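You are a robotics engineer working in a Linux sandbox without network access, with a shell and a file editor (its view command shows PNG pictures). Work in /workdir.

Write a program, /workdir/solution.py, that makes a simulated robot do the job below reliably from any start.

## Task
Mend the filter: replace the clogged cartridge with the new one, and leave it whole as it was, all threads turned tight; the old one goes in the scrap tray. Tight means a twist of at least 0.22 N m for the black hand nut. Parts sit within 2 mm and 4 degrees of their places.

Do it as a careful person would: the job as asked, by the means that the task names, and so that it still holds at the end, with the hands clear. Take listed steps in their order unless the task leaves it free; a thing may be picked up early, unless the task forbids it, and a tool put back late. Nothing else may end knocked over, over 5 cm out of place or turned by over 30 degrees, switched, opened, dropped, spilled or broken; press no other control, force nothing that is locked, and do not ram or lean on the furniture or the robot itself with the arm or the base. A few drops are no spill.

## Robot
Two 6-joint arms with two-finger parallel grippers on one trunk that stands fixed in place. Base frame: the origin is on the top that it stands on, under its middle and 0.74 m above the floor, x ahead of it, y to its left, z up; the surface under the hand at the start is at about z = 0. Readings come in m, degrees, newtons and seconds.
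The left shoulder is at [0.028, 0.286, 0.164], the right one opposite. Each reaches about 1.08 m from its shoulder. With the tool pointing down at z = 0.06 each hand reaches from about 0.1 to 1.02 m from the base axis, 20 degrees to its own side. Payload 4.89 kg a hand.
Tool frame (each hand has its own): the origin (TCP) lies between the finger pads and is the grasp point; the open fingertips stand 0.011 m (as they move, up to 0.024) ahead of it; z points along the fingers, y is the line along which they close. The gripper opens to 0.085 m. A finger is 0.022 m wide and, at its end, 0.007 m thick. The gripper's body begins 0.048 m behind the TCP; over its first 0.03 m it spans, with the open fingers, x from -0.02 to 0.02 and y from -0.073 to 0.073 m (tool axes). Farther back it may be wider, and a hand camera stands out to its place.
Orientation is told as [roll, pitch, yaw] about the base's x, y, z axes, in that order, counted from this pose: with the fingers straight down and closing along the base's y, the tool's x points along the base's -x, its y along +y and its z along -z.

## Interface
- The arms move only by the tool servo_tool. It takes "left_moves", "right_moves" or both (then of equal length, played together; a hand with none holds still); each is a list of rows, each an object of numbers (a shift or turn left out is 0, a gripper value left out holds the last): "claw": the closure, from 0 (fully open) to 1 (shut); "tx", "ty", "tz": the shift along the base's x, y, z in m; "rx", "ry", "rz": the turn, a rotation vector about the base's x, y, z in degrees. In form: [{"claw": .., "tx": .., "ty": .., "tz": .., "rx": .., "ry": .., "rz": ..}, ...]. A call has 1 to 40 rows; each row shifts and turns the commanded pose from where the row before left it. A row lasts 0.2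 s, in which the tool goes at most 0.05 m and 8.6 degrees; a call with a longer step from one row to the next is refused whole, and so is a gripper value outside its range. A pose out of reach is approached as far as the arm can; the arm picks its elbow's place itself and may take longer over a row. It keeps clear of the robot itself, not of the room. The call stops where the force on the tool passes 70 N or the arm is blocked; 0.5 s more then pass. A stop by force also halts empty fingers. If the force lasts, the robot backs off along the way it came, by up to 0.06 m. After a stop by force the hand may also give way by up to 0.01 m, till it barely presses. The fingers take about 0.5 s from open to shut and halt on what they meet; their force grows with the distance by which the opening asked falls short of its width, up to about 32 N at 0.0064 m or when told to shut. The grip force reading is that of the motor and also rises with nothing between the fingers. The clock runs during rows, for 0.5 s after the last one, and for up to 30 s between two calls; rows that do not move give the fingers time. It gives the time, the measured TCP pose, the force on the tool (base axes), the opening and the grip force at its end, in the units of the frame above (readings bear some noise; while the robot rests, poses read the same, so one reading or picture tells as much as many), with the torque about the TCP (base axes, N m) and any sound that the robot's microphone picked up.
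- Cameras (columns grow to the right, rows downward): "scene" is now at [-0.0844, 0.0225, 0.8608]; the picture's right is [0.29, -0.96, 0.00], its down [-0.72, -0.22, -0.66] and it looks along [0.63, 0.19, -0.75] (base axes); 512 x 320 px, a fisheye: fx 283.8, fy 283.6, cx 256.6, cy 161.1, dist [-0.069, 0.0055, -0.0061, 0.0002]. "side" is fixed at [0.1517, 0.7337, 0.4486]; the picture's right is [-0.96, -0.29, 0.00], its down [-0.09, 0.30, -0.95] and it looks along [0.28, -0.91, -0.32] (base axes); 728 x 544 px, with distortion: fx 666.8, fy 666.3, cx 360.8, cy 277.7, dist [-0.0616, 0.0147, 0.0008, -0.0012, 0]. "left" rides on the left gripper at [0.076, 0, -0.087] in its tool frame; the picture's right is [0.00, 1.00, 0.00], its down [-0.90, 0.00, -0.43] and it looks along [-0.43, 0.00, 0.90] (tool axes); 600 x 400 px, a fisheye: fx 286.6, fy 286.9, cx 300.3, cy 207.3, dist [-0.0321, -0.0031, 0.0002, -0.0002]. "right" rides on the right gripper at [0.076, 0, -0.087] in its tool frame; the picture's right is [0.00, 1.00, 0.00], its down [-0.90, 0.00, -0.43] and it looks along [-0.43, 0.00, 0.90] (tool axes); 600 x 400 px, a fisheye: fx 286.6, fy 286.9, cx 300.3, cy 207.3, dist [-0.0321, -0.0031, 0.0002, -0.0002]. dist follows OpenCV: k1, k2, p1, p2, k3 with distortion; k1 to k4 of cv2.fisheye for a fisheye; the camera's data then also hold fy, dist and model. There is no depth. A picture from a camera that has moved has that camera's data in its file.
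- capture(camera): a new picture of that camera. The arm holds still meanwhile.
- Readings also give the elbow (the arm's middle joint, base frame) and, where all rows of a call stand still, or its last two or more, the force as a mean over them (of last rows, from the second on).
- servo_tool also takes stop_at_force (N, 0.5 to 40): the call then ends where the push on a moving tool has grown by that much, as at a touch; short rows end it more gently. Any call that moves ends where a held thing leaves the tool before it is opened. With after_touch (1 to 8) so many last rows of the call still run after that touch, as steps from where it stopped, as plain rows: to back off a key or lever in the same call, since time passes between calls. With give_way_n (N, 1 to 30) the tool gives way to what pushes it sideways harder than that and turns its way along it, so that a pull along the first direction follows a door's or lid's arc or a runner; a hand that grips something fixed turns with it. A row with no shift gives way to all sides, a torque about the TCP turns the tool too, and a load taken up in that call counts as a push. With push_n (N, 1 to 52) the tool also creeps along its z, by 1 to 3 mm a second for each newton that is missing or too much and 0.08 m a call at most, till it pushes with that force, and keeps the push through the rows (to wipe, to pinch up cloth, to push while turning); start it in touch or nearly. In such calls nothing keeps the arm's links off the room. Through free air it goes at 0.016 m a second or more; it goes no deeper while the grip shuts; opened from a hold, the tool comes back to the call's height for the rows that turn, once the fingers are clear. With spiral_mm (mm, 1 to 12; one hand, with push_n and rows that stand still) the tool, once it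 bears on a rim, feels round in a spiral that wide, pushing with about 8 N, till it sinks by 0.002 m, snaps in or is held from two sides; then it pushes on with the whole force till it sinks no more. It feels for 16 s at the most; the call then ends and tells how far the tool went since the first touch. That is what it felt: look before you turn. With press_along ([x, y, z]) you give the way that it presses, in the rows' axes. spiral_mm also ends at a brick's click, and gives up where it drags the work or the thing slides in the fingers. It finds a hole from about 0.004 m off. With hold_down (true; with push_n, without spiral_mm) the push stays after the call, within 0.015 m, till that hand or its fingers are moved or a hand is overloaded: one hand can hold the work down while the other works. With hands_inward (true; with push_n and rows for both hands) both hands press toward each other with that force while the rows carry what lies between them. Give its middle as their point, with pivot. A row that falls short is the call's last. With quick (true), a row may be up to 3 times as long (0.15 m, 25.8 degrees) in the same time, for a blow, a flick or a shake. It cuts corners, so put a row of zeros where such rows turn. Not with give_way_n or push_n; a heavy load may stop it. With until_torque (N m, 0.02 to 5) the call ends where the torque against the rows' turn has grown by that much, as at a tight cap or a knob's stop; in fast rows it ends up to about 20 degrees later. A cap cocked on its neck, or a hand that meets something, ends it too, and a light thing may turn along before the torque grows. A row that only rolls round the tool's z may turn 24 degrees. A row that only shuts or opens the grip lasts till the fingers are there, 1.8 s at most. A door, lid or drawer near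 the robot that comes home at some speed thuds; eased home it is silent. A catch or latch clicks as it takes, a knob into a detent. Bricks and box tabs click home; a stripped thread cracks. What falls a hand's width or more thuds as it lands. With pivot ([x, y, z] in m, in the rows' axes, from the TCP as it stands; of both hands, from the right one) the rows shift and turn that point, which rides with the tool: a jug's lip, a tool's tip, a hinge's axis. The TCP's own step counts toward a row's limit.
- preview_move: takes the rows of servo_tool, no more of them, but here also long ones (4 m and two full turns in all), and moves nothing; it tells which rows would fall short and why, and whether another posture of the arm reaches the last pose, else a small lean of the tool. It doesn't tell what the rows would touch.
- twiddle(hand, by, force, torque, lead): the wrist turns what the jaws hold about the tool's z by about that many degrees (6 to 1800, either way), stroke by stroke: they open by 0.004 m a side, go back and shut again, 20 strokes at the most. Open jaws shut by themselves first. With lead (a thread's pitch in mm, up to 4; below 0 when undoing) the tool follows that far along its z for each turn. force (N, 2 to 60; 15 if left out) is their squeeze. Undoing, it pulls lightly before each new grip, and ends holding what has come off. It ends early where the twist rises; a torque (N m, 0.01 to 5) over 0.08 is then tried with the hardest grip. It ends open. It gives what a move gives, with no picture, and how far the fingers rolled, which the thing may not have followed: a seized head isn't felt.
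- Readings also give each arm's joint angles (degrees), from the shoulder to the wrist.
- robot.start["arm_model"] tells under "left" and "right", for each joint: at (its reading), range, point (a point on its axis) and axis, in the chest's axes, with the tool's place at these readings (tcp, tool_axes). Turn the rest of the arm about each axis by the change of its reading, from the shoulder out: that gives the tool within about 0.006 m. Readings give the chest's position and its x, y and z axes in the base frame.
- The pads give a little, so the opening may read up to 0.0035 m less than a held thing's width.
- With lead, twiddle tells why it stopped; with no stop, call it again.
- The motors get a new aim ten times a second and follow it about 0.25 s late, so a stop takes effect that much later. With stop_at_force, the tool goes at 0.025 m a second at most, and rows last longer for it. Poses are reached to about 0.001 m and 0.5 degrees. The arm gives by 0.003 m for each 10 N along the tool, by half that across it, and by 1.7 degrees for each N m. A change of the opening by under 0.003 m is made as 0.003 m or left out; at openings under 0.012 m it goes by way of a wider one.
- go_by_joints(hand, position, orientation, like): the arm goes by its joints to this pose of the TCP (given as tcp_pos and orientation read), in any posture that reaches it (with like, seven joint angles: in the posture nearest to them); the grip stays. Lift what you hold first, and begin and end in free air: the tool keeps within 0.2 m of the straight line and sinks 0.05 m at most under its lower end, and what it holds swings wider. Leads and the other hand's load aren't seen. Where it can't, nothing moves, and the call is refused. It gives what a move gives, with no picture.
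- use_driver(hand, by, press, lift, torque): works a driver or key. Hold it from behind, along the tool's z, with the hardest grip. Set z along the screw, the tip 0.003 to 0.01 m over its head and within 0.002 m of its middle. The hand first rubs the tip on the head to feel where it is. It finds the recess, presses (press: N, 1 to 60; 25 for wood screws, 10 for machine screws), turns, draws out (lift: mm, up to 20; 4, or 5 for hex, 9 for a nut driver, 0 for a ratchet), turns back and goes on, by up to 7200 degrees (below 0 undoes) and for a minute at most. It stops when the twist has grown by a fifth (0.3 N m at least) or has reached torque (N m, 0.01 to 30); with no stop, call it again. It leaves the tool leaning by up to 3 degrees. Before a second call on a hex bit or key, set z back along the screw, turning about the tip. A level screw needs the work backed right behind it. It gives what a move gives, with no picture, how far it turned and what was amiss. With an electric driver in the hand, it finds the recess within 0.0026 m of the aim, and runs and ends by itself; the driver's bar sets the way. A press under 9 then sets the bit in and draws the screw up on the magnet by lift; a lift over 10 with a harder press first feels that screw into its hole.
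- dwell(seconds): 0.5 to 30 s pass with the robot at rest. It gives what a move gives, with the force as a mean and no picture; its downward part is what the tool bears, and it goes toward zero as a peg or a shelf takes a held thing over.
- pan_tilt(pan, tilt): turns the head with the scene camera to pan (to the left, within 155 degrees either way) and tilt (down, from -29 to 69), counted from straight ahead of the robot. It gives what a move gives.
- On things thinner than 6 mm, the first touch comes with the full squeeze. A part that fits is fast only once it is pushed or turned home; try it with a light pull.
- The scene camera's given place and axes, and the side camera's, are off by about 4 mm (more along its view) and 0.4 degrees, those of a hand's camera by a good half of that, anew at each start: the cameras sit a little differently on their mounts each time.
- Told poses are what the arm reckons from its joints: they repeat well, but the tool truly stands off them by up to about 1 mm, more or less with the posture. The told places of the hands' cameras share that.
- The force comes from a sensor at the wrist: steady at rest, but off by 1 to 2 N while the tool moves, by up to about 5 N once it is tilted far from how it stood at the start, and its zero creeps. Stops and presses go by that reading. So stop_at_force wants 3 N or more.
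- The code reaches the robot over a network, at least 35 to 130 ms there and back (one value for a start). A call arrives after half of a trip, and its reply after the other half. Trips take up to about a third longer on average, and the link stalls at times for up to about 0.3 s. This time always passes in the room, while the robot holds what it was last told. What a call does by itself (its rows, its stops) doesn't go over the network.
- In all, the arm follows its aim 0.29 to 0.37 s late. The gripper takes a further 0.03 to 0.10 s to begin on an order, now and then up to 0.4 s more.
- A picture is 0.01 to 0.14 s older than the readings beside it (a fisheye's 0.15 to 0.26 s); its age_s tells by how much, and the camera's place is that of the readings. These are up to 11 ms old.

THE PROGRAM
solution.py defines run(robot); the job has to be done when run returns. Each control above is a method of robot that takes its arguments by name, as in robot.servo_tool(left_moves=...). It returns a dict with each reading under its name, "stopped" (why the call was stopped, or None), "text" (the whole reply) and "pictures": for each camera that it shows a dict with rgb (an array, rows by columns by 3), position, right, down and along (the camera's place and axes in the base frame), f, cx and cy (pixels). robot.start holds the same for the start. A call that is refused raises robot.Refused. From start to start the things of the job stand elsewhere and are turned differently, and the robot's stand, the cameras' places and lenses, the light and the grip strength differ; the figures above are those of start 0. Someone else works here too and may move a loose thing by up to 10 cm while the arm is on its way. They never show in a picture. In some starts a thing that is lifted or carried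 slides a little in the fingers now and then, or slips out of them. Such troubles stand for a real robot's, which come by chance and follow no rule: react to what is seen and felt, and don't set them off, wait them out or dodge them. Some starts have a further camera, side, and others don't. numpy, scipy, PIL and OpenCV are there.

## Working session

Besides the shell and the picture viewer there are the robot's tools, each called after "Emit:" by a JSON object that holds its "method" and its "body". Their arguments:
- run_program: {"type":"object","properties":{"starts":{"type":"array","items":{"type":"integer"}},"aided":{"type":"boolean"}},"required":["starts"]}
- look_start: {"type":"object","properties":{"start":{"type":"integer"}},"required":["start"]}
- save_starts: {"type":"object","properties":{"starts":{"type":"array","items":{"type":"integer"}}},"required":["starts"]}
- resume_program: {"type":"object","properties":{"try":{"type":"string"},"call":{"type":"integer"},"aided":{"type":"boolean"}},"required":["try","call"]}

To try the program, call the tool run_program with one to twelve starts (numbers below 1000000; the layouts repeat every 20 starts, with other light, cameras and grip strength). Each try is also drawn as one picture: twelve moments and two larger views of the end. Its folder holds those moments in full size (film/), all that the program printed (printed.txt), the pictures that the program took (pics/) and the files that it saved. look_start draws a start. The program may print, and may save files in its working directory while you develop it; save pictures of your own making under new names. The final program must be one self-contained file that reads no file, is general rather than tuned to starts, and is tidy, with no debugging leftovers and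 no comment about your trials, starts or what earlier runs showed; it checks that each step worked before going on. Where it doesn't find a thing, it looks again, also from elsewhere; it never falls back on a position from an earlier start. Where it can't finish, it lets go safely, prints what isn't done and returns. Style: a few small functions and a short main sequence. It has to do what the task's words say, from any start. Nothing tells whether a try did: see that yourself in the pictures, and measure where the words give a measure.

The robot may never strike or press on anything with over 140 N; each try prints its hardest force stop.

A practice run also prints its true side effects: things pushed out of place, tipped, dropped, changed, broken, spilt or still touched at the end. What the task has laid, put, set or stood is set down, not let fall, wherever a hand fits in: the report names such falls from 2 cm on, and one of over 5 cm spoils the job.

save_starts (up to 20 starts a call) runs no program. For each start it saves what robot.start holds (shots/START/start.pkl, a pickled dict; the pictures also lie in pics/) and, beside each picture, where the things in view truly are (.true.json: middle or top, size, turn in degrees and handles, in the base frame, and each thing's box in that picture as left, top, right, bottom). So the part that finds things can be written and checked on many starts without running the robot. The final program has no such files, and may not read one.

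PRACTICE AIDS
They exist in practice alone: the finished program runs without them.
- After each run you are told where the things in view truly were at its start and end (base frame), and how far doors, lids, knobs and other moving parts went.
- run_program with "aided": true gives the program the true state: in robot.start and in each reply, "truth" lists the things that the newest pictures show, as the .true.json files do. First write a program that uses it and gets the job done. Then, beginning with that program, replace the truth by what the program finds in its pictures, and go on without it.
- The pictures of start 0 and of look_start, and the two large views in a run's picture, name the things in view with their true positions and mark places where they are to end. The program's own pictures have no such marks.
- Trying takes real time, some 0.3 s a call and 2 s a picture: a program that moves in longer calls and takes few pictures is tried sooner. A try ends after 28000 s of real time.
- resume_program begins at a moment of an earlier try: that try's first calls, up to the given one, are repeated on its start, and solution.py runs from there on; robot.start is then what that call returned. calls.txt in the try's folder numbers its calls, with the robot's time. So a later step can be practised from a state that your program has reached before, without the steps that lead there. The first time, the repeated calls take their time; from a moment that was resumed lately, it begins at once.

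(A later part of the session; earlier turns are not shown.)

```bash
cd /workdir && cat mk.sh && wc -l dev/vis.py dev/ctl.py && cat dev/ctl.py
```

```text
cd /workdir; cat dev/vis.py dev/ctl.py "$@" > solution.py; python3 -c "import solution"
  319 dev/vis.py
  699 dev/ctl.py
 1018 total


PITCH = 0.00125   # the thread's advance in one turn
THREAD = 0.0075   # how far above its seat the nut comes free
CLEAR = 0.168     # what passes at this height clears the filter's rod
TWIST = 0.33      # the torque to tighten to, with a margin over the 0.22 N m asked
WRIST = 156       # how far the wrist rolls either way
NEAR = 0.045      # how far short of a loose part the hand stops to look
TIPS = 0.0235     # how far the nearly shut fingertips stand ahead of the TCP
ROW = ("tx", "ty", "tz", "rx", "ry", "rz")
# The hand as balls (x, y, z, radius): camera, body and wrist about the TCP, and a finger about its pad.
HAND = np.array([[-0.08, 0, 0.105, 0.035], [0, 0, 0.1, 0.045], [0, 0, 0.17, 0.045], [0, 0, 0.242, 0.065]])
FINGER = np.array([[0.006, 0.004, -0.016, 0.005], [-0.006, 0.004, -0.016, 0.005], [0, 0.009, 0.015, 0.011], [0, 0.016, 0.045, 0.02]])
# Things to keep clear of are posts (x, y, top, radius): the robot's mast, its feet, the ground that is
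# hard to reach round them, and whatever stands beside the work area.
FIXTURES = [(0.005, 0, 0.9, 0.06)] + [post for side in (1, -1) for post in (
    (0.06, 0.42 * side, 0.25, 0.09), (0.06, 0.42 * side, 0, 0.2), (0.35, 0.97 * side, 0.15, 0.5))]
# The filter head as posts (to the side of its rod, top, radius): plate, collar, ports and rod.
HEAD_POSTS = ((0, 0.01, 0.08), (0, 0.04, 0.04), (0.055, 0.035, 0.02), (-0.055, 0.035, 0.02), (0, 0.155, 0.008))
# The colour, least tint, height and area of the flat things; the leaflet stands behind the others.
FLAT = {"tray": ("red", 1.2, 0.025, 0.0215), "board": ("green", 1.12, 0.01, 0.029), "leaflet": ("white", 0.8, 0, 0.05, (0.4, -0.4))}
OPEN_AIR = ((0.24, -0.16), (0.42, 0.16))  # where either hand moves freely
LOOKOUTS = (((0.26, 0.14), (0.26, -0.14)), ((0.42, 0.1), (0.42, -0.1)),
            ((0.34, 0.26), (0.3, 0.05)), ((0.34, -0.26), (0.3, -0.05)))


class Trouble(Exception):
    """A step did not work out."""


def wrap(angle):
    return (angle + 180) % 360 - 180


def bearing(direction):
    return np.degrees(np.arctan2(direction[1], direction[0]))


def attitude(stance):
    """The turn of a stance, which is a tool pose as x, y, z, roll, pitch and yaw."""
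    return Rotation.from_euler("xyz", stance[..., 3:], degrees=True)


def raised(stance, by):
    return stance + [0, 0, by, 0, 0, 0]


def backed(stance, by):
    return stance + np.r_[attitude(stance).apply(by * UP), 0, 0, 0]


def in_line(start, goal, turn):
    """Whether the goal lies along the tool's axis from the start, with a yaw that differs by less than the turn."""
    aside = attitude(start).inv().apply((goal - start)[:3])[:2]
    return np.hypot(*aside) < 0.015 and np.all(np.abs(goal - start)[3:] < (8, 8, turn))


def spine(part, centre, axis):
    """Points on a part's axis: its middle and one near each end."""
    return centre + np.outer((0, 0.35, -0.35), axis) * part.height


def leaning_posts(xs, ys):
    """Posts for the leaflet, of which these points were seen. It leans back from its front edge, which may go on unseen."""
    for y in np.arange(ys.max(initial=-0.1) - 0.5, ys.min(initial=0.1) + 0.5, 0.012):
        front = min(xs[abs(ys - y) < 0.03], default=min(xs, default=0.48))
        for depth in np.arange(0, 0.2, 0.01):
            yield front + depth, y, 1.4 * depth, 0.005


def rows_through(stances, step, turn):
    """Rows that lead from stance to stance, no longer than step and turn, with a halt at each corner."""
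    rows = []
    for start, end in zip(stances, stances[1:]):
        shift, angles = np.split(end - start, 2)
        way = np.linspace(start, end, int(max(np.linalg.norm(shift) / step, np.abs(angles).sum() / turn)) + 2)
        turns = (attitude(way[1:]) * attitude(way[:-1]).inv()).as_rotvec(degrees=True)
        rows += [dict(zip(ROW, row)) for row in np.c_[np.diff(way[:, :3], axis=0), turns].tolist()] + [{}]
    return rows[:-1]


class Bench:
    """What is known of the things on the table."""

    def __init__(self):
        self.mounted = {NUT, BELL, OLD}  # the parts that are on the rod
        self.poses = {}                  # where the head and the loose parts were last seen
        self.patches = {name: np.zeros((0, 3)) for name in FLAT}
        self.posts = FIXTURES

    def note_surroundings(self, views):
        for name, known in self.patches.items():
            self.patches[name] = known if len(known) else patch(views, *FLAT[name])
        tray, board, leaflet = self.patches.values()
        wall = [point for point in tray[:, :2] if self.depth_in_tray(point) < 0.006]
        self.posts = np.array(FIXTURES + [(*point, 0.03, 0) for point in wall] + [(x, y, 0, 0) for x, y, _ in tray[::5]]
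                              + [(*point, 0.005) for point in board[::5]] + list(leaning_posts(*leaflet.T[:2])))

    def depth_in_tray(self, point):
        return cv2.pointPolygonTest(cv2.convexHull(np.float32(self.patches["tray"][:, :2])), point[:2].tolist(), True)

    def room(self, balls, but=None):
        """How far each of these balls stays from everything on the table but one part."""
        posts = [self.posts]
        for part, (centre, axis) in self.poses.items():
            if part is HEAD:
                posts += [[*(centre + out * np.cross(UP, axis))[:2], top, radius] for out, top, radius in HEAD_POSTS]
                posts += [[*centre[:2], fitted.seat + fitted.height / 2, fitted.radius] for fitted in self.mounted]
            elif part is not but:
                posts += [[*point[:2], 2 * centre[2], part.radius] for point in spine(part, centre, axis)]
        posts = np.vstack(posts)
        beside = np.linalg.norm(balls[:, None, :2] - posts[:, :2], axis=2) - posts[:, 3]
        return np.maximum(beside, balls[:, 2:3] - posts[:, 2]).min(axis=1) - balls[:, 3]

    def vacant(self):
        """The places where a part that is missed might be."""
        strips = np.array_split(grid(*TABLE, 0.006), 60)
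        return np.vstack([strip[self.room(np.c_[lifted(strip, 0.02), 0 * strip[:, 0]]) > 0] for strip in strips])

    def free_spots(self):
        """Bare places before the robot, the roomiest first."""
        spots = grid((0.14, -0.24), (0.41, 0.25), 0.02)
        merit = np.minimum(self.room(np.c_[spots, 0 * spots]), 0.08) - 0.03 * np.linalg.norm(spots - (0.3, 0), axis=1)
        return spots[np.argsort(-merit)[:12]]


class Arm:
    def __init__(self, robot, readings, bench, name, side):
        self.robot, self.readings, self.bench, self.name, self.side = robot, readings, bench, name, side
        self.mount = np.zeros(6)  # the correction of its camera
        self.bias = np.zeros(2)   # from where this camera puts the head by its label to the rod
        self.load = None          # the part in the fingers
        self.hold = None          # that part's pose relative to the tool

    def __getitem__(self, reading):
        return np.array(self.readings[f"{self.name}_{reading}"])

    @property
    def stance(self):
        joints, (roll, pitch, yaw) = self["joint angles"], self["orientation"]
        wound = self.side * (joints[-1] - joints[0])
        return np.r_[self["tcp_pos"], roll, pitch, wound + wrap(yaw - wound)]

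    def aim(self, place, yaw=None, pitch=0, roll=0):
        """The stance at this place, with the yaw counted the way the wrist gets there; by default it rolls to its middle."""
        out = np.array(place[:2]) - (0.06, 0.42 * self.side)
        middle = bearing(out) + self.side * np.degrees(np.arcsin(min(1, 0.134 / np.linalg.norm(out))))
        return np.r_[place, roll, pitch, middle + (0 if yaw is None else wrap(yaw - middle))]

    def facing(self, place, way):
        """The stance at this place in which the camera looks that way, as nearly as the wrist allows."""
        stance = self.aim(place)
        return stance + [0, 0, 0, 0, 0, np.clip(wrap(bearing(way) - stance[5]), -WRIST, WRIST)]

    def holding(self, centre, yaw, tipped=0):
        """The stance that holds the load with its middle at this place, upright or tipped forward by so many degrees."""
        offset, (x, y, z) = self.hold
        roll, pitch = np.degrees(y * z), tipped - np.degrees(np.arctan2(x, z))
        return self.aim(centre - attitude(np.r_[centre, roll, pitch, yaw]).apply(offset), yaw, pitch, roll)

    def balls(self, stance, width):
        """The fingers at this opening, the hand and the two joints behind it, as balls."""
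        finger, turn = FINGER + [0, width / 2, 0, 0], attitude(stance)
        balls = np.r_[finger, finger * [1, -1, 1, 1], HAND]
        balls[:, :3] = stance[:3] + turn.apply(balls[:, :3])
        across = attitude(self.aim(balls[-1, :3])).apply([0, 1, 0])
        joint = balls[-1, :3] - 0.1 * unit(np.cross(across, turn.apply(UP)))
        return np.r_[balls, [[*joint, 0.06], [*(joint + 0.127 * self.side * across), 0.06]]]

    def holds(self, part):
        return abs(self["width"] - 2 * part.radius) < 0.003

    def send(self, rows, **options):
        """Play the rows, and tell whether something stopped them."""
        for first in range(0, len(rows), 40):
            self.readings.update(self.robot.servo_tool(**{f"{self.name}_moves": rows[first:first + 40]}, **options))
            if self.load and (not self.holds(self.load) or "left the tool" in str(self.readings["stopped"])):
                raise Trouble(f"the {self.load.name} slipped out of the fingers")
            if self.readings["stopped"]:
                return True
        return False

    def move(self, *stances, step=0.03, **options):
        self.send(rows_through([self.stance, *stances], step, 8), **options)
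        miss = np.abs(self.stance - stances[-1])
        if miss[:3].max() > 0.003 or miss[3:].max() > 3:
            raise Trouble(f"the {self.name} hand fell short of its aim")

    def open(self, width=0.085):
        self.send([{"claw": max(1 - float(width) / 0.085, 0)}])

    def feel(self, stance):
        """Go gently toward the stance, as far as the first touch."""
        return self.send(rows_through([self.stance, stance], 0.0025, 8), stop_at_force=4)

    def wiggle(self):
        """Rock the load on the rim that it bears on, round an ever wider cone, till it sinks in."""
        rim, lean = self.stance[2], 0.24 * np.sqrt(np.arange(101))
        for steps in np.diff(lean * np.exp(5j * np.pi * lean)).reshape(-1, 5).tolist():
            if self.stance[2] > rim - 0.002:
                self.send([{"rx": step.real, "ry": step.imag} for step in steps], push_n=2)

    def route(self, goal):
        """The corners of a way to the goal: up, across with the hand upright, and down. A load stays low where it can."""
        start, z = self.stance, CLEAR + 0.03
        if in_line(start, goal, 10):
            back = attitude(start).apply(UP) @ (goal - start)[:3]
            return [backed(start, max(back, 0)), backed(goal, max(-back, 0))]
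        if self.load:
            low = self.bench.room(np.linspace([*start[:2], 0.12, 0.1], [*goal[:2], 0.12, 0.1], 15)).min() > 0
            z = self.load.height / 2 + self.load.grip + (0.04 if low else CLEAR)
        up, over = (raised(stance, max(z - stance[2], 0)) for stance in (start, goal))
        return [up, *(stance * [1, 1, 1, 0, 0, 1] for stance in (up, over) if abs(stance[4]) > 10), over]

    def travel(self, goal):
        """Go to the goal; down among the things on the table the hand stops at a touch."""
        *way, over = self.route(goal)
        if goal[2] < min(CLEAR + 0.02, over[2] - 0.005):
            self.move(*way, over, over + (goal - over) * max(over[2] - CLEAR - 0.03, 0) / (over[2] - goal[2]))
            self.move(goal, step=0.005, stop_at_force=6)
        else:
            self.move(*way, over, goal)

    def reaches(self, *stances):
        """Whether the hand can get to these stances in turn, with some roll to spare at the last."""
        rolled = [stances[-1] + [0, 0, 0, 0, 0, spare] for spare in (8, -8)]
        rows = list(filter(None, rows_through([self.stance, *self.route(stances[0]), *stances, *rolled], 0.1, 20)))
        return "fall short" not in self.robot.preview_move(**{f"{self.name}_moves": rows[:40]})["text"]

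    def park(self):
        self.travel(self.aim([0.55, 0.36 * self.side, 0.42]))

    def look(self, rows=None):
        self.send([{}])
        return View(self.robot.capture(camera=self.name)["pictures"][self.name], self.mount, rows)

    def grip(self, part):
        self.send([{"claw": 1}])
        if not self.holds(part):
            raise Trouble(f"the fingers missed the {part.name}")

    def take(self, part, pose):
        """Grip the part in this pose; the fingers centre it between them."""
        inverse = attitude(self.stance).inv()
        self.hold = inverse.apply(pose[0] - self["tcp_pos"]) * [1, 0, 1], unit(inverse.apply(pose[1]) * [1, 0, 1])
        self.grip(part)
        self.load = part

    def check_hold(self):
        """See whether the load has slid or tilted in the fingers; a large change has to show clearly."""
        views, frame, tcp = [self.look()], attitude(self.stance).as_matrix(), self["tcp_pos"]
        pose = tcp + frame @ self.hold[0], frame @ self.hold[1]
        centres = pose[0] + grid((-0.018, -0.024), (0.019, 0.025), 0.003) @ frame.T[::2]
        tilted = Rotation.from_rotvec(np.outer(range(-48, 49, 4), frame[:, 1]), degrees=True).apply(pose[1])

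        def merit(match):
            (centre, axis), share = match
            return share - 3 * np.linalg.norm(centre - pose[0]) - 0.3 * np.cbrt(np.linalg.norm(axis - pose[1]))
        seen, share = max((refine(views, self.load, guess, (0.003, 0.001, 0.003), lean, frame)
                           for axes, lean in ((pose[1][None], 0), (tilted, (0.05, 0.01, 0.05)))
                           for guess in (pose, *candidates(views, self.load, centres, axes, 0.003))), key=merit)
        if share > 0.3:
            self.hold = (seen[0] - tcp) @ frame, seen[1] @ frame

    def land(self, centre, yaw, tipped):
        """Lower the load to this place till it touches, and tell whether it got there."""
        self.travel(raised(self.holding(centre, yaw, tipped), 0.03))
        self.check_hold()
        stance = self.holding(centre, yaw, tipped)
        self.move(raised(stance, 0.025), step=0.005)
        self.feel(raised(stance, -0.01))
        return self.stance[2] - stance[2] < 0.015

    def back_out(self, by, lift=0):
        clear = raised(self.stance, lift)
        self.send(rows_through([self.stance, clear, backed(clear, by)], 0.015, 8))

    def release(self):
        self.load = None
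        self.open(self["width"] + 0.02)
        self.back_out(NEAR)
        self.open()


class Mender:
    def __init__(self, robot):
        readings, self.robot, self.bench = dict(robot.start), robot, Bench()
        self.arm, self.idle = (Arm(robot, readings, self.bench, *which) for which in (("left", 1), ("right", -1)))
< truncated lines 294-363 >
...02:
            raise Trouble("the views of the nut do not agree")
        arm.mount, arm.bias, self.poses[HEAD] = x[2:], rod - head[0][:2], head

    def find_tray(self):
        """Look at the scrap tray from above. Gives its middle."""
        known = self.bench.patches["tray"]
        for place in ([known[:, :2].mean(axis=0) + (0.04, 0)] if len(known) else []) + list(sum(LOOKOUTS, ())):
            stance = self.arm.aim([*place, 0.3], 0)
            if self.arm.reaches(stance):
                self.arm.travel(stance)
                views = [self.arm.look()]
                points = patch(views, *FLAT["tray"])
                if 0.8 < len(points) * 0.004 ** 2 / FLAT["tray"][3] < 1.35:
                    self.bench.patches["tray"] = points
                    self.bench.note_surroundings(views)
                    return np.array(cv2.minAreaRect(np.float32(1000 * points[:, :2]))[0]) / 1000
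        raise Trouble("the scrap tray is nowhere to be seen")

    # Choosing

    def feasible(self, part, stances, width):
        """Of these stances, those in reach that leave the hand room; first the roomiest that take little turning."""
        def room(stance):
            balls = np.vstack([self.arm.balls(backed(stance, by), width) for by in (0, NEAR)])
            return np.minimum(self.bench.room(balls, part), 0.025)

        def merit(stance):
            strain = abs(stance[5] - self.arm.aim(stance[:3])[5]) + 2 * abs(stance[5] - self.arm.stance[5])
            return room(stance).sum() - 1e-5 * strain
        untried = [stance for stance in stances if not any(in_line(mishap, stance, 45) for mishap in self.mishaps)]
        for stance in sorted(untried, key=merit, reverse=True):
            if room(stance).min() > 0 and self.arm.reaches(backed(stance, NEAR), stance):
                yield stance

    def best_stance(self, choices, part, pose, width):
        """The best of the choices for a part in this pose, or None."""
        return next((stance for group in choices(self.arm, part, pose) for stance in self.feasible(part, group, width)), None)

    def choose(self, *wishes):
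        """The best stance, with the other arm if need be."""
        stance = self.best_stance(*wishes)
        if stance is None:
            self.change_arms()
            stance = self.best_stance(*wishes)
        return stance

    def change_arms(self):
        self.arm.park()
        self.arm, self.idle = self.idle, self.arm

    # Handling

    def take_up(self, part, stance):
        """Take the loose part that was just seen, with two more looks on the way down."""
        arm, pose = self.arm, self.poses.pop(part)
        arm.open(part.span)
        for short, slack in ((NEAR, 0.01), (0, 0.006)):
            arm.travel(backed(stance, short))
            seen = sight([arm.look()], part, pose, LIKELY)
            if seen is None or np.linalg.norm((seen[0] - pose[0])[:2]) > slack:
                raise Trouble(f"the {part.name} is no longer under the hand")
            stance, pose = stance + np.r_[seen[0] - pose[0], 0, 0, 0], seen
        reverse = part.edges is CAPS and pose[1] @ attitude(stance).apply([1, 0, 1]) < 0
        arm.take(part, (pose[0], -pose[1] if reverse else pose[1]))

    def drag(self, part, pose):
        """Roll or slide a part that leaves the fingers no room toward the open, with the fingertips on top of it."""
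        def merit(shift):
            balls = np.c_[lifted(spine(part, *pose) + shift, 0), np.zeros(3)]
            return self.bench.room(balls, part).min() - 0.1 * np.linalg.norm(balls[0, :2] - (0.3, 0))
        shift = max(0.03 * level_axes(360, 30), key=merit)
        stance = self.choose(touches, part, (pose[0] - shift / 4, pose[1]), 0)
        if stance is None:
            raise Trouble(f"the {part.name} is out of reach")
        self.arm.open(0)
        self.arm.travel(raised(stance, 0.02))
        self.arm.feel(raised(stance, -0.01))
        self.arm.move(self.arm.stance + np.r_[shift[:2], -0.001, 0, 0, 0], step=0.002, stop_at_force=15)
        self.arm.release()

    def stand_up(self, part):
        """See to it that the loose part stands upright where it can be taken from the top. Gives the stance for that."""
        for _ in range(8):
            pose = self.locate(part)
            stance = self.choose(grasps, part, pose, part.span)
            if stance is None:
                self.drag(part, pose)
            elif is_upright(pose) and not stance[4]:
                return stance
            else:
                self.take_up(part, stance)
                self.arm.back_out(0.08, lift=0.03)  # its far end may lie under a shoulder
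                self.set_down(part, self.bench.free_spots())
        raise Trouble(f"the {part.name} does not stand")

    def pick(self, part):
        if part in self.mounted:
            self.take_off(part)
        else:
            self.take_up(part, self.stand_up(part))

    def probe(self, part):
        """Feel with the fingertips, either side of the rod, how far above its seat the part is."""
        arm = self.arm
        home = arm.aim([*self.rod, part.seat + part.height / 2 + TIPS], arm.stance[5])
        arm.travel(raised(home, 0.025))
        arm.open(0.0255)
        arm.feel(raised(home, -0.005))
        gap = arm.stance[2] - home[2]
        arm.move(raised(home, 0.025))
        arm.open()
        return gap

    def take_off(self, part):
        arm = self.arm
        self.over_filter(0.2)
        z = part.seat + self.probe(part)
        if z < part.seat - 0.003:
            self.mounted.remove(part)
            raise Trouble(f"the {part.name} is not on the filter")
        if part is NUT:
            z = self.unscrew(z)
        else:
            arm.travel(arm.aim([*self.rod, z + part.grip], arm.stance[5]))
        self.mounted.remove(part)
        arm.take(part, (np.r_[self.rod, z], UP))
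        arm.move(raised(arm.stance, 0.025), step=0.005)

    def set_down(self, part, places, floor=0):
        """Set the held part down, as nearly upright as the grip allows, at the first of these places that will do."""
        arm = self.arm
        tipped = 90 * round((np.degrees(np.arctan2(*arm.hold[1][::2])) - 5) / 90)
        for place in places:
            centre = np.r_[place, floor + (part.radius if tipped % 180 else part.height / 2)]
            for stance in self.feasible(part, [arm.holding(centre, yaw, tipped) for yaw in range(0, 360, 30)], 0.085):
                pose = centre, attitude(np.r_[centre, 0, tipped, stance[5]]).apply(UP)
                regrasp = self.best_stance(grasps, part, pose, part.span) if tipped else None
                if not tipped or regrasp is not None and regrasp[4]:
                    if arm.land(centre, stance[5], tipped):
                        self.poses[part] = pose
                        return arm.release()
                    break
        raise Trouble(f"there is no place for the {part.name}")

    def put_on(self, part):
        """Thread the held part onto the rod, down to where it rests, and let go."""
        arm, rest = self.arm, part.seat + (THREAD if part is NUT else 0)
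        self.over_filter(CLEAR + part.height / 2 + part.grip + 0.005)
        arm.check_hold()
        home = arm.holding(np.r_[self.rod, rest], arm.stance[5])
        for _ in range(2):
            arm.move(raised(home, CLEAR - rest + part.height / 2))
        for tries_left in (3, 2, 1, 0):
            arm.feel(raised(arm.stance, home[2] - arm.stance[2] - 0.006))
            gap = arm.stance[2] - home[2]
            on_rod_end = gap > min(0.014, part.height / 4)
            if gap < 0.003 or not tries_left:
                break
            if on_rod_end:
                arm.send([{}] * 3, push_n=8, spiral_mm=4)
            else:
                arm.wiggle()
        if on_rod_end:
            raise Trouble(f"the {part.name} does not go onto the rod")
        self.mounted.add(part)
        arm.release()

    def check_seated(self, part):
        if abs(self.probe(part)) > 0.002:
            raise Trouble(f"the {part.name} is not on its seat")

    # The nut

    def stroke(self, z, way, press, pace, **options):
        """Take the nut, its middle at z, with the wrist wound back, and turn it through the wrist's range: way 1 undoes.
        Pressing down keeps the filter from turning along. Tells whether the turn was stopped."""
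        arm = self.arm
        start = arm.aim([*self.rod, z + NUT.grip]) - [0, 0, 0, 0, 0, way * WRIST]
        arm.send([{"claw": 0.3}] + [{"rz": (start[5] - arm.stance[5]) / 14}] * 14)
        arm.move(start, step=0.005, stop_at_force=6)
        arm.grip(NUT)
        arm.send([{"tz": -press}])
        return arm.send([{"rz": way * pace, "tz": way * pace * PITCH / 360}] * (2 * WRIST // pace), **options)

    def unscrew(self, z):
        """Undo the nut, its middle at z, till a light pull lifts it. Gives the height at which it is held then."""
        arm = self.arm
        for count in range(12):
            self.stroke(min(z, NUT.seat + THREAD), 1, *((0, 24) if count else (0.004, 12)))
            z += PITCH * WRIST / 180
            if not count:
                arm.send([{"tz": 0.004}])
            if z > NUT.seat + THREAD + 0.0005:
                arm.send([{"tz": 0.003}, {}, {}])
                if arm["contact_force"][2] > -2.5:
                    return arm.stance[2] - NUT.grip
                arm.send([{"tz": -0.003}])
        raise Trouble("the nut does not come off")

    def screw_on(self):
        self.over_filter(0.2)
        for count in range(12):
            z = NUT.seat + max(THREAD - count * PITCH * WRIST / 180, 0)
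            if self.stroke(z, -1, 0.0015, 8, until_torque=0.12) and self.tighten():
                return
        raise Trouble("the nut does not draw tight")

    def tighten(self):
        """With a fresh grip, turn the nut in small steps till the twist is reached."""
        arm = self.arm
        arm.send([{"tz": 0.0015}, {"claw": 0.3}])
        arm.move(arm.aim([*self.rod, arm.stance[2]]))
        slack, twist = arm["ft_torque"][2], 0
        arm.grip(NUT)
        arm.send([{"tz": -0.004}])
        for _ in range(25):
            arm.send([{"rz": -2}, {}, {}])
            twist = arm["ft_torque"][2] - slack
            if twist >= TWIST:
                break
        arm.send([{"tz": 0.004}])
        print(f"The nut took a twist of {twist:.2f} N m.")
        return twist > 0.85 * TWIST

    # The steps

    def prepare(self):
        for arm in sorted((self.arm, self.idle), key=lambda arm: -arm.side * arm.stance[1]):
            arm.park()
        for _ in range(2):
            self.change_arms()
            if not self.arm.mount.any():
                self.calibrate()
        self.locate(NEW)

    def remove(self, part):
        if part in self.mounted:
            self.take_off(part)
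            self.set_down(part, self.bench.free_spots())
        self.stand_up(part)

    def scrap(self, part):
        if np.all(self.bench.patches["tray"][:, 1] * self.arm.side < 0):
            self.change_arms()
        if not self.is_scrapped(part):
            middle = self.find_tray()
            self.pick(part)
            self.set_down(part, [middle], 0.003)
            if not self.is_scrapped(part):
                raise Trouble(f"the {part.name} is not in the tray")

    def is_scrapped(self, part):
        if part not in self.poses:
            return False
        self.find_tray()
        return self.bench.depth_in_tray(self.locate(part)[0]) > 0.018

    def refit(self, part):
        self.pick(part)
        self.put_on(part)
        self.check_seated(part)

    def fasten(self, part):
        self.pick(part)
        self.put_on(part)
        self.screw_on()
        self.arm.release()
        self.check_seated(part)

    def recover(self):
        """After a mishap, free the hand and note where its load is likely to be."""
        arm, part = self.arm, self.arm.load
        self.mishaps.append(arm.stance)
        if part:
            arm.load = None
            arm.send([{}] * 5)
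            if arm.holds(part):
                arm.load = part
                return self.set_down(part, self.bench.free_spots())
            if np.linalg.norm(arm.stance[:2] - self.rod) < 0.02:
                self.mounted.add(part)
        arm.release()

    def persist(self, step, *part):
        """Try a step till it has worked, and tell whether it did."""
        for attempt in range(10):
            try:
                if attempt:
                    self.recover()
                step(*part)
                return True
            except (Trouble, self.robot.Refused) as trouble:
                print(f"Setback: {trouble}.")
        return False

    def withdraw(self):
        """Lower what is still held till it rests, let go and get clear."""
        arm = self.arm
        with suppress(Trouble, self.robot.Refused):
            if arm.load:
                arm.feel(raised(arm.stance, -arm.stance[2]))
        with suppress(Trouble, self.robot.Refused):
            arm.release()
            arm.park()


def grasps(arm, part, pose):
    """Groups of stances for taking a loose part, the most useful first.
    What a hand takes at a pitch of 45 degrees or more it can set down a quarter turn nearer to upright."""
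    centre, axis = pose
    if is_lying(pose):
        for pitch, along in ((55, 0), (45, 0), (0, 0), (45, 0.17), (0, 0.3), (0, -0.3)):
            tops = (axis,) if pitch and part.edges is not CAPS else (axis, -axis)
            along = along * part.height + (0.018 if pitch else 0)
            yield [arm.aim(centre + along * top + (0.034 - part.radius) * UP, bearing(top), pitch) for top in tops]
    else:
        for pitch in (0, 35) if is_upright(pose) else (55, 45, 0):
            yield [arm.aim(centre + part.grip * UP + 0.0002 * pitch * back, bearing(back), pitch) for back in level_axes(360, 30)]


def touches(arm, part, pose):
    """Groups of stances for touching a loose part's top."""
    for point in spine(part, *pose) if is_lying(pose) else pose[:1]:
        top = point + UP * (TIPS + (part.radius if is_lying(pose) else part.height / 2))
        yield [arm.aim(top, yaw) for yaw in range(0, 360, 30)]


def run(robot):
    mender = Mender(robot)
    steps = [("find the filter", mender.prepare),
             ("take the nut off", mender.remove, NUT),
             ("take the bell off", mender.remove, BELL),
             ("put the clogged cartridge in the scrap tray", mender.scrap, OLD),
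             ("fit the new cartridge", mender.refit, NEW),
             ("put the bell back", mender.refit, BELL),
             ("screw the nut tight", mender.fasten, NUT),
             ("make sure that the clogged cartridge is still in the tray", mender.scrap, OLD)]
    while steps and mender.persist(*steps[0][1:]):
        steps.pop(0)
    mender.withdraw()
    print(f"Not done: {'; '.join(step[0] for step in steps)}." if steps else "The filter is mended.")
```

```bash
cd /workdir && cat dev/x_tight.py && cat dev/hooks.py && cat dev/lg.sh && cat dev/ed.py
```

```text
def run(robot):
    np.set_printoptions(suppress=True, precision=2, linewidth=220)
    m = Mender(robot); arm = min((m.arm, m.idle), key=lambda a: a.stance[2]); rod = arm.stance[:2]
    out = open('x.txt', 'w')
    def truth():
        T = {t['name']: t for t in robot.capture(camera=arm.name)['truth'] if 'centre' in t}
        return 'rel', wrap(T['black hand nut']['yaw'] - T['water filter head']['yaw']), 'head', T['water filter head']['yaw']
    def show(tag):
        one = [arm['ft_torque'][2]]
        for _ in range(5):
            arm.readings.update(robot.dwell(seconds=0.5)); one.append(arm['ft_torque'][2])
        print(tag, '%.1f z%.1f' % (arm.stance[5], arm.stance[2] * 1000), np.array(one), 'F', arm['contact_force'], 'g', arm['grasp_force'], arm['width'], *truth(), file=out, flush=True)
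    arm.send([{"tz": 0.0015}, {"claw": 0.3}])
    home = arm.aim([*rod, arm.stance[2]])
    arm.move(home)
    show('open'); arm.open(0.0362); show('light grip'); arm.send([{"tz": -0.005}]); show('press')
    for k in range(7):
        arm.send([{"rz": -2}]); show(k)
    arm.open(0.06); show('open'); arm.move(raised(home, 0.04)); arm.open(0.0255)
    arm.feel(raised(home, 0.01)); show('tips')
    arm.send([{}] * 5, push_n=35); show('push')
    for k in range(10):
        arm.send([{"rz": -2}]); show(k)
    for k in range(18):
        arm.send([{"rz": 2.5}]); show(-k)
    arm.back_out(0.04)


# ---- dev logging ----
import time, pickle, traceback
np.set_printoptions(suppress=True, precision=1, linewidth=220, floatmode='fixed')
_S = dict(depth=0, clock=0, truth={}, n=0, r={})
def _log(*a):
    if 'f' not in _S: _S['f'] = open('log.txt', 'w')
    print(f"{_S['n']:4d} {_S['clock']:6.1f}", ' ' * _S['depth'], *a, file=_S['f'], flush=True)
_N = {'nut': 'black hand nut', 'bell': 'clear filter bell', 'label': 'water filter head', 'filter head': 'water filter head'}
def _err(part, pose):
    t = _S['truth'].get(_N.get(part.name, part.name))
    if pose is None: return 'None' + (f" true {t['centre']} tilt {t['tilt']}" if t else '')
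    s = f"{pose[0] * 1000} ax {np.degrees(pose[1][:2]) if pose[1][2] > .9 else (round(bearing(pose[1])), round(np.degrees(np.arcsin(pose[1][2]))))}"
    return s + (f" ERR {(pose[0] - t['centre']) * 1000} tilt {t['tilt']}" if t else '')
class _Spy:
    def __init__(s, r): s._r = r; s.start = r.start; s.Refused = r.Refused
    def __getattr__(s, k):
        def f(**kw):
            _S['n'] += 1
            r = getattr(s._r, k)(**kw)
            _S['clock'] = r.get('clock', _S['clock'])
            if k == 'capture':
                _S['truth'] = {t['name']: t for t in r.get('truth') or [] if 'centre' in t}
            if k == 'preview_move' and 'short' in r['text']: _log('preview:', r['text'][r['text'].index('('):][:70])
            if k == 'servo_tool':
                h = 'left' if 'left_moves' in kw else 'right'; rows = kw[h + '_moves']; o = {a: b for a, b in kw.items() if 'moves' not in a}
                ex = ' | '.join(l for l in r['text'].split('\n') if not l.startswith(('left_', 'right_', 'chest', 'head pan', 'clock', 'left joints', 'right joints', 'stops so far')))
                if o or ex or (len(rows[0]) < 6 and rows != [{}]):
                    _log(h[0], len(rows), {a: round(b, 4) for a, b in rows[0].items()} if len(rows[0]) < 6 else '', o or '', 'p', np.array(r[h + '_tcp_pos']) * 1000, r[h + '_orientation'], 'F', r[h + '_contact_force'], 'T', r[h + '_ft_torque'], 'w', r[h + '_width'], ex.replace("; the commanded pose now lies on the row's line, as far along as the tool got", '')[:260])
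            return r
        return f
def _trace(cls, name):
    g = getattr(cls, name)
    def f(self, *a, **k):
        _log('>', name, *[x.name for x in a if isinstance(x, Part)]); _S['depth'] += 1
        try: return g(self, *a, **k)
        except Exception as e:
            if not hasattr(e, 'told'): e.told = 1; _log('!!', repr(e), self.arm.stance * [1e3, 1e3, 1e3, 1, 1, 1], '' if isinstance(e, Trouble) else traceback.format_exc())
            raise
        finally:
            _S['depth'] -= 1
            if name == 'calibrate': _log('mount', self.arm.mount * 1000, 'bias', (self.arm.bias * 1000).round(2).tolist())
    setattr(cls, name, f)
for _n in 'survey over_filter locate drag calibrate find_tray change_arms stand_up take_up take_off set_down put_on probe unscrew screw_on tighten remove scrap refit fasten recover prepare'.split():
    if hasattr(Mender, _n): _trace(Mender, _n)
_rm = resting_match
def resting_match(views, part, poses):
    p, q = _rm(views, part, poses); _log('match', part.name, f'{q:.2f}', _err(part, p)); return p, q
_se = search
def search(views, part, places):
    t = time.process_time(); r = _se(views, part, places); _log('search', part.name, len(r), f'{time.process_time() - t:.1f}s'); return r
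_rf = refine
def refine(views, part, pose, *a, **k):
    p, q = _rf(views, part, pose, *a, **k); _S.setdefault('q', []).append(round(float(q), 2))
    if np.ndim(k.get('lean')) == 0: _log('refine', part.name, f'{q:.2f}', _err(part, p))
    return p, q
_ft = fit
def fit(views, part, pose_of, spread, spans):
    x, q = _ft(views, part, pose_of, spread, spans)
    if len(views) > 4: _log('cal share', f'{q:.2f}', _err(part, pose_of(x)))
    return x, q
_ch = Arm.check_hold
def _check(self, *a):
    h = self.hold; _S['q'] = []; r = _ch(self, *a); R = attitude(self.stance)
    _log('hold', self.load.name, _S['q'], h[0] * 1000, np.degrees(h[1][:2]), '->', self.hold[0] * 1000, np.degrees(self.hold[1][:2]), '|', _err(self.load, (self['tcp_pos'] + R.apply(self.hold[0]), R.apply(self.hold[1]))))
    return r
Arm.check_hold = _check
_lk = Arm.look
def _look(self, *a, **k):
    v = _lk(self, *a, **k)
    _S['r'][_S['n']] = dict(cam=self.name, mount=self.mount, stance=self.stance, truth=_S['truth'], load=self.load and self.load.name, hold=self.hold, by=[f.name for f in traceback.extract_stack()[-6:-1]])
    pickle.dump(_S['r'], open('looks.pkl', 'wb')); return v
Arm.look = _look
_run = run
def run(robot):
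    try: _run(_Spy(robot)); _log('END')
    except Exception as e: _log(traceback.format_exc()); print('CRASH', repr(e))
_pa = patch
def patch(views, colour, *a):
    p = _pa(views, colour, *a)
    if colour == 'white': _log('leaflet', len(p), p[:, :2].min(0) * 1000 if len(p) else '', p[:, :2].max(0) * 1000 if len(p) else '', _S['truth'].get('water filter leaflet', {}).get('centre'))
    if len(views) == 1 and colour == 'red': _log('patch', len(p) * 16e-6 / .0215, cv2.minAreaRect(np.float32(p[:, :2] * 1000))[0] if len(p) else '', _S['truth'].get('scrap tray', {}).get('centre'))
    return p
sed -E 's/(left|right) joints allow[^|]*(\| )?//' /workdir/runs/$1/log.txt | grep -vE '^ *[0-9]+ +[0-9.]+ +[lr] [0-9]+ (\{\})? +p .* w [0-9.]+ *$' | grep -v "'claw': 0\|'rz'\|'tz': -\?0.00[14]\|'tz': 0}\| refine " | sed -E "s/\{'stop_at_force': ([0-9]+)\}/saf\1/; s/ +/ /g; s/stopped in row [0-9]+ \([a-z]+ hand\): //; s/the force on the tool changed by as much as was asked/TOUCH/; s/ T \[[^]]*\]//; s/ ax \[-?0.0 -?0.0\]//" | cut -c1-260 | awk '/preview:/{n++; if(n<=1)print; next} {if(n>1)print "   ... " n " previews"; n=0; print}'
def edit(path, *pairs):
    s = open(path).read()
    for a, b in zip(pairs[::2], pairs[1::2]):
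        if isinstance(a, tuple):
            i = s.index(a[0]); j = s.index(a[1], i + 1); s = s[:i] + b + s[j:]
        else:
            assert s.count(a) == 1, (s.count(a), a)
            s = s.replace(a, b)
    open(path, 'w').write(s)
```

```bash
cd /workdir && sed -n 288,368p dev/ctl.py
```

```text
        self.arm, self.idle = (Arm(robot, readings, self.bench, *which) for which in (("left", 1), ("right", -1)))
        self.poses, self.mounted, self.rod = self.bench.poses, self.bench.mounted, None
        self.mishaps = []  # the stances in which something went wrong

    # Looking

    def survey(self, lookouts):
        views = []
        for place in sorted(lookouts, key=lambda place: np.linalg.norm(place - self.arm.stance[:2])):
            with suppress(Trouble):
                self.arm.travel(self.arm.aim([*place, 0.38], 0))
            views.append(self.arm.look(rows=245))
        self.bench.note_surroundings(views)
        return views

    def guesses(self, part):
        """Where the part was last seen, then where it seems to be from one pair of lookouts after another."""
        if part in self.poses:
            yield self.poses[part]
            del self.poses[part]
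        for lookouts in LOOKOUTS:
            views = self.survey(lookouts)
            yield from search(views, part, self.bench.vacant())[:3]

    def home_in(self, part, approach):
        """Approach the part and look, till it shows where it was expected. Gives its pose."""
        for pose in self.guesses(part):
            for _ in range(4):
                approach(*pose)
                seen = sight([self.arm.look()], LABEL if part is HEAD else part, pose)
                if seen is None:
                    break
                if np.linalg.norm(seen[0] - pose[0]) < 0.002:
                    self.poses[part] = seen
                    self.mounted.discard(part)
                    return seen
                pose = seen
        self.mounted.add(part)  # the one place left
        raise Trouble(f"the {part.name} is nowhere to be seen")

    def over_filter(self, z):
        """Bring the tool over the rod, with its camera on the label's side."""
        def approach(centre, axis):
            self.arm.travel(self.arm.facing([*centre[:2], z], -axis))
        self.rod = self.home_in(HEAD, approach)[0][:2] + self.arm.bias

    def locate(self, part):
        """The pose of a loose part, as seen from close by and not from behind the filter."""
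        def approach(centre, _):
            place = np.r_[np.clip(centre[:2], *OPEN_AIR), 0.24]
            with suppress(Trouble):
                self.arm.travel(self.arm.facing(place, centre - place + 0.02 * unit(self.poses[HEAD][0] - centre)))
        return self.home_in(part, approach)

    def calibrate(self):
        """Learn how the working arm's camera sits, by looking at the nut from three sides."""
        arm, views = self.arm, []
        self.over_filter(0.26)
        front, middle = arm.stance[5], arm.aim([*self.rod, 0])[5]
        for yaw, z in ((front, 0.26), (middle + 120, 0.26), (middle + 120, 0.2), (middle - 120, 0.26),
                       (middle - 120, 0.2), (front, 0.2)):
            arm.move(arm.aim([*self.rod, z], yaw))
            views.append(arm.look())

        def pose_of(x):
            for view in views:
                view.remount(x[2:])
            return np.r_[self.rod + x[:2], NUT.seat], UP
        x, share = fit(views, NUT, pose_of, np.repeat([0.01, 0.002, 0.004], [2, 3, 3]), (12, 6, 3, 2, 2))
        rod, head = pose_of(x)[0][:2], sight(views[::5], LABEL, self.poses.pop(HEAD))
        if share < 0.6 or head is None or np.linalg.norm(rod - head[0][:2]) > 0.002:
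            raise Trouble("the views of the nut do not agree")
        arm.mount, arm.bias, self.poses[HEAD] = x[2:], rod - head[0][:2], head

    def find_tray(self):
        """Look at the scrap tray from above. Gives its middle."""
        known = self.bench.patches["tray"]
        for place in ([known[:, :2].mean(axis=0) + (0.04, 0)] if len(known) else []) + list(sum(LOOKOUTS, ())):
            stance = self.arm.aim([*place, 0.3], 0)
            if self.arm.reaches(stance):
                self.arm.travel(stance)
```

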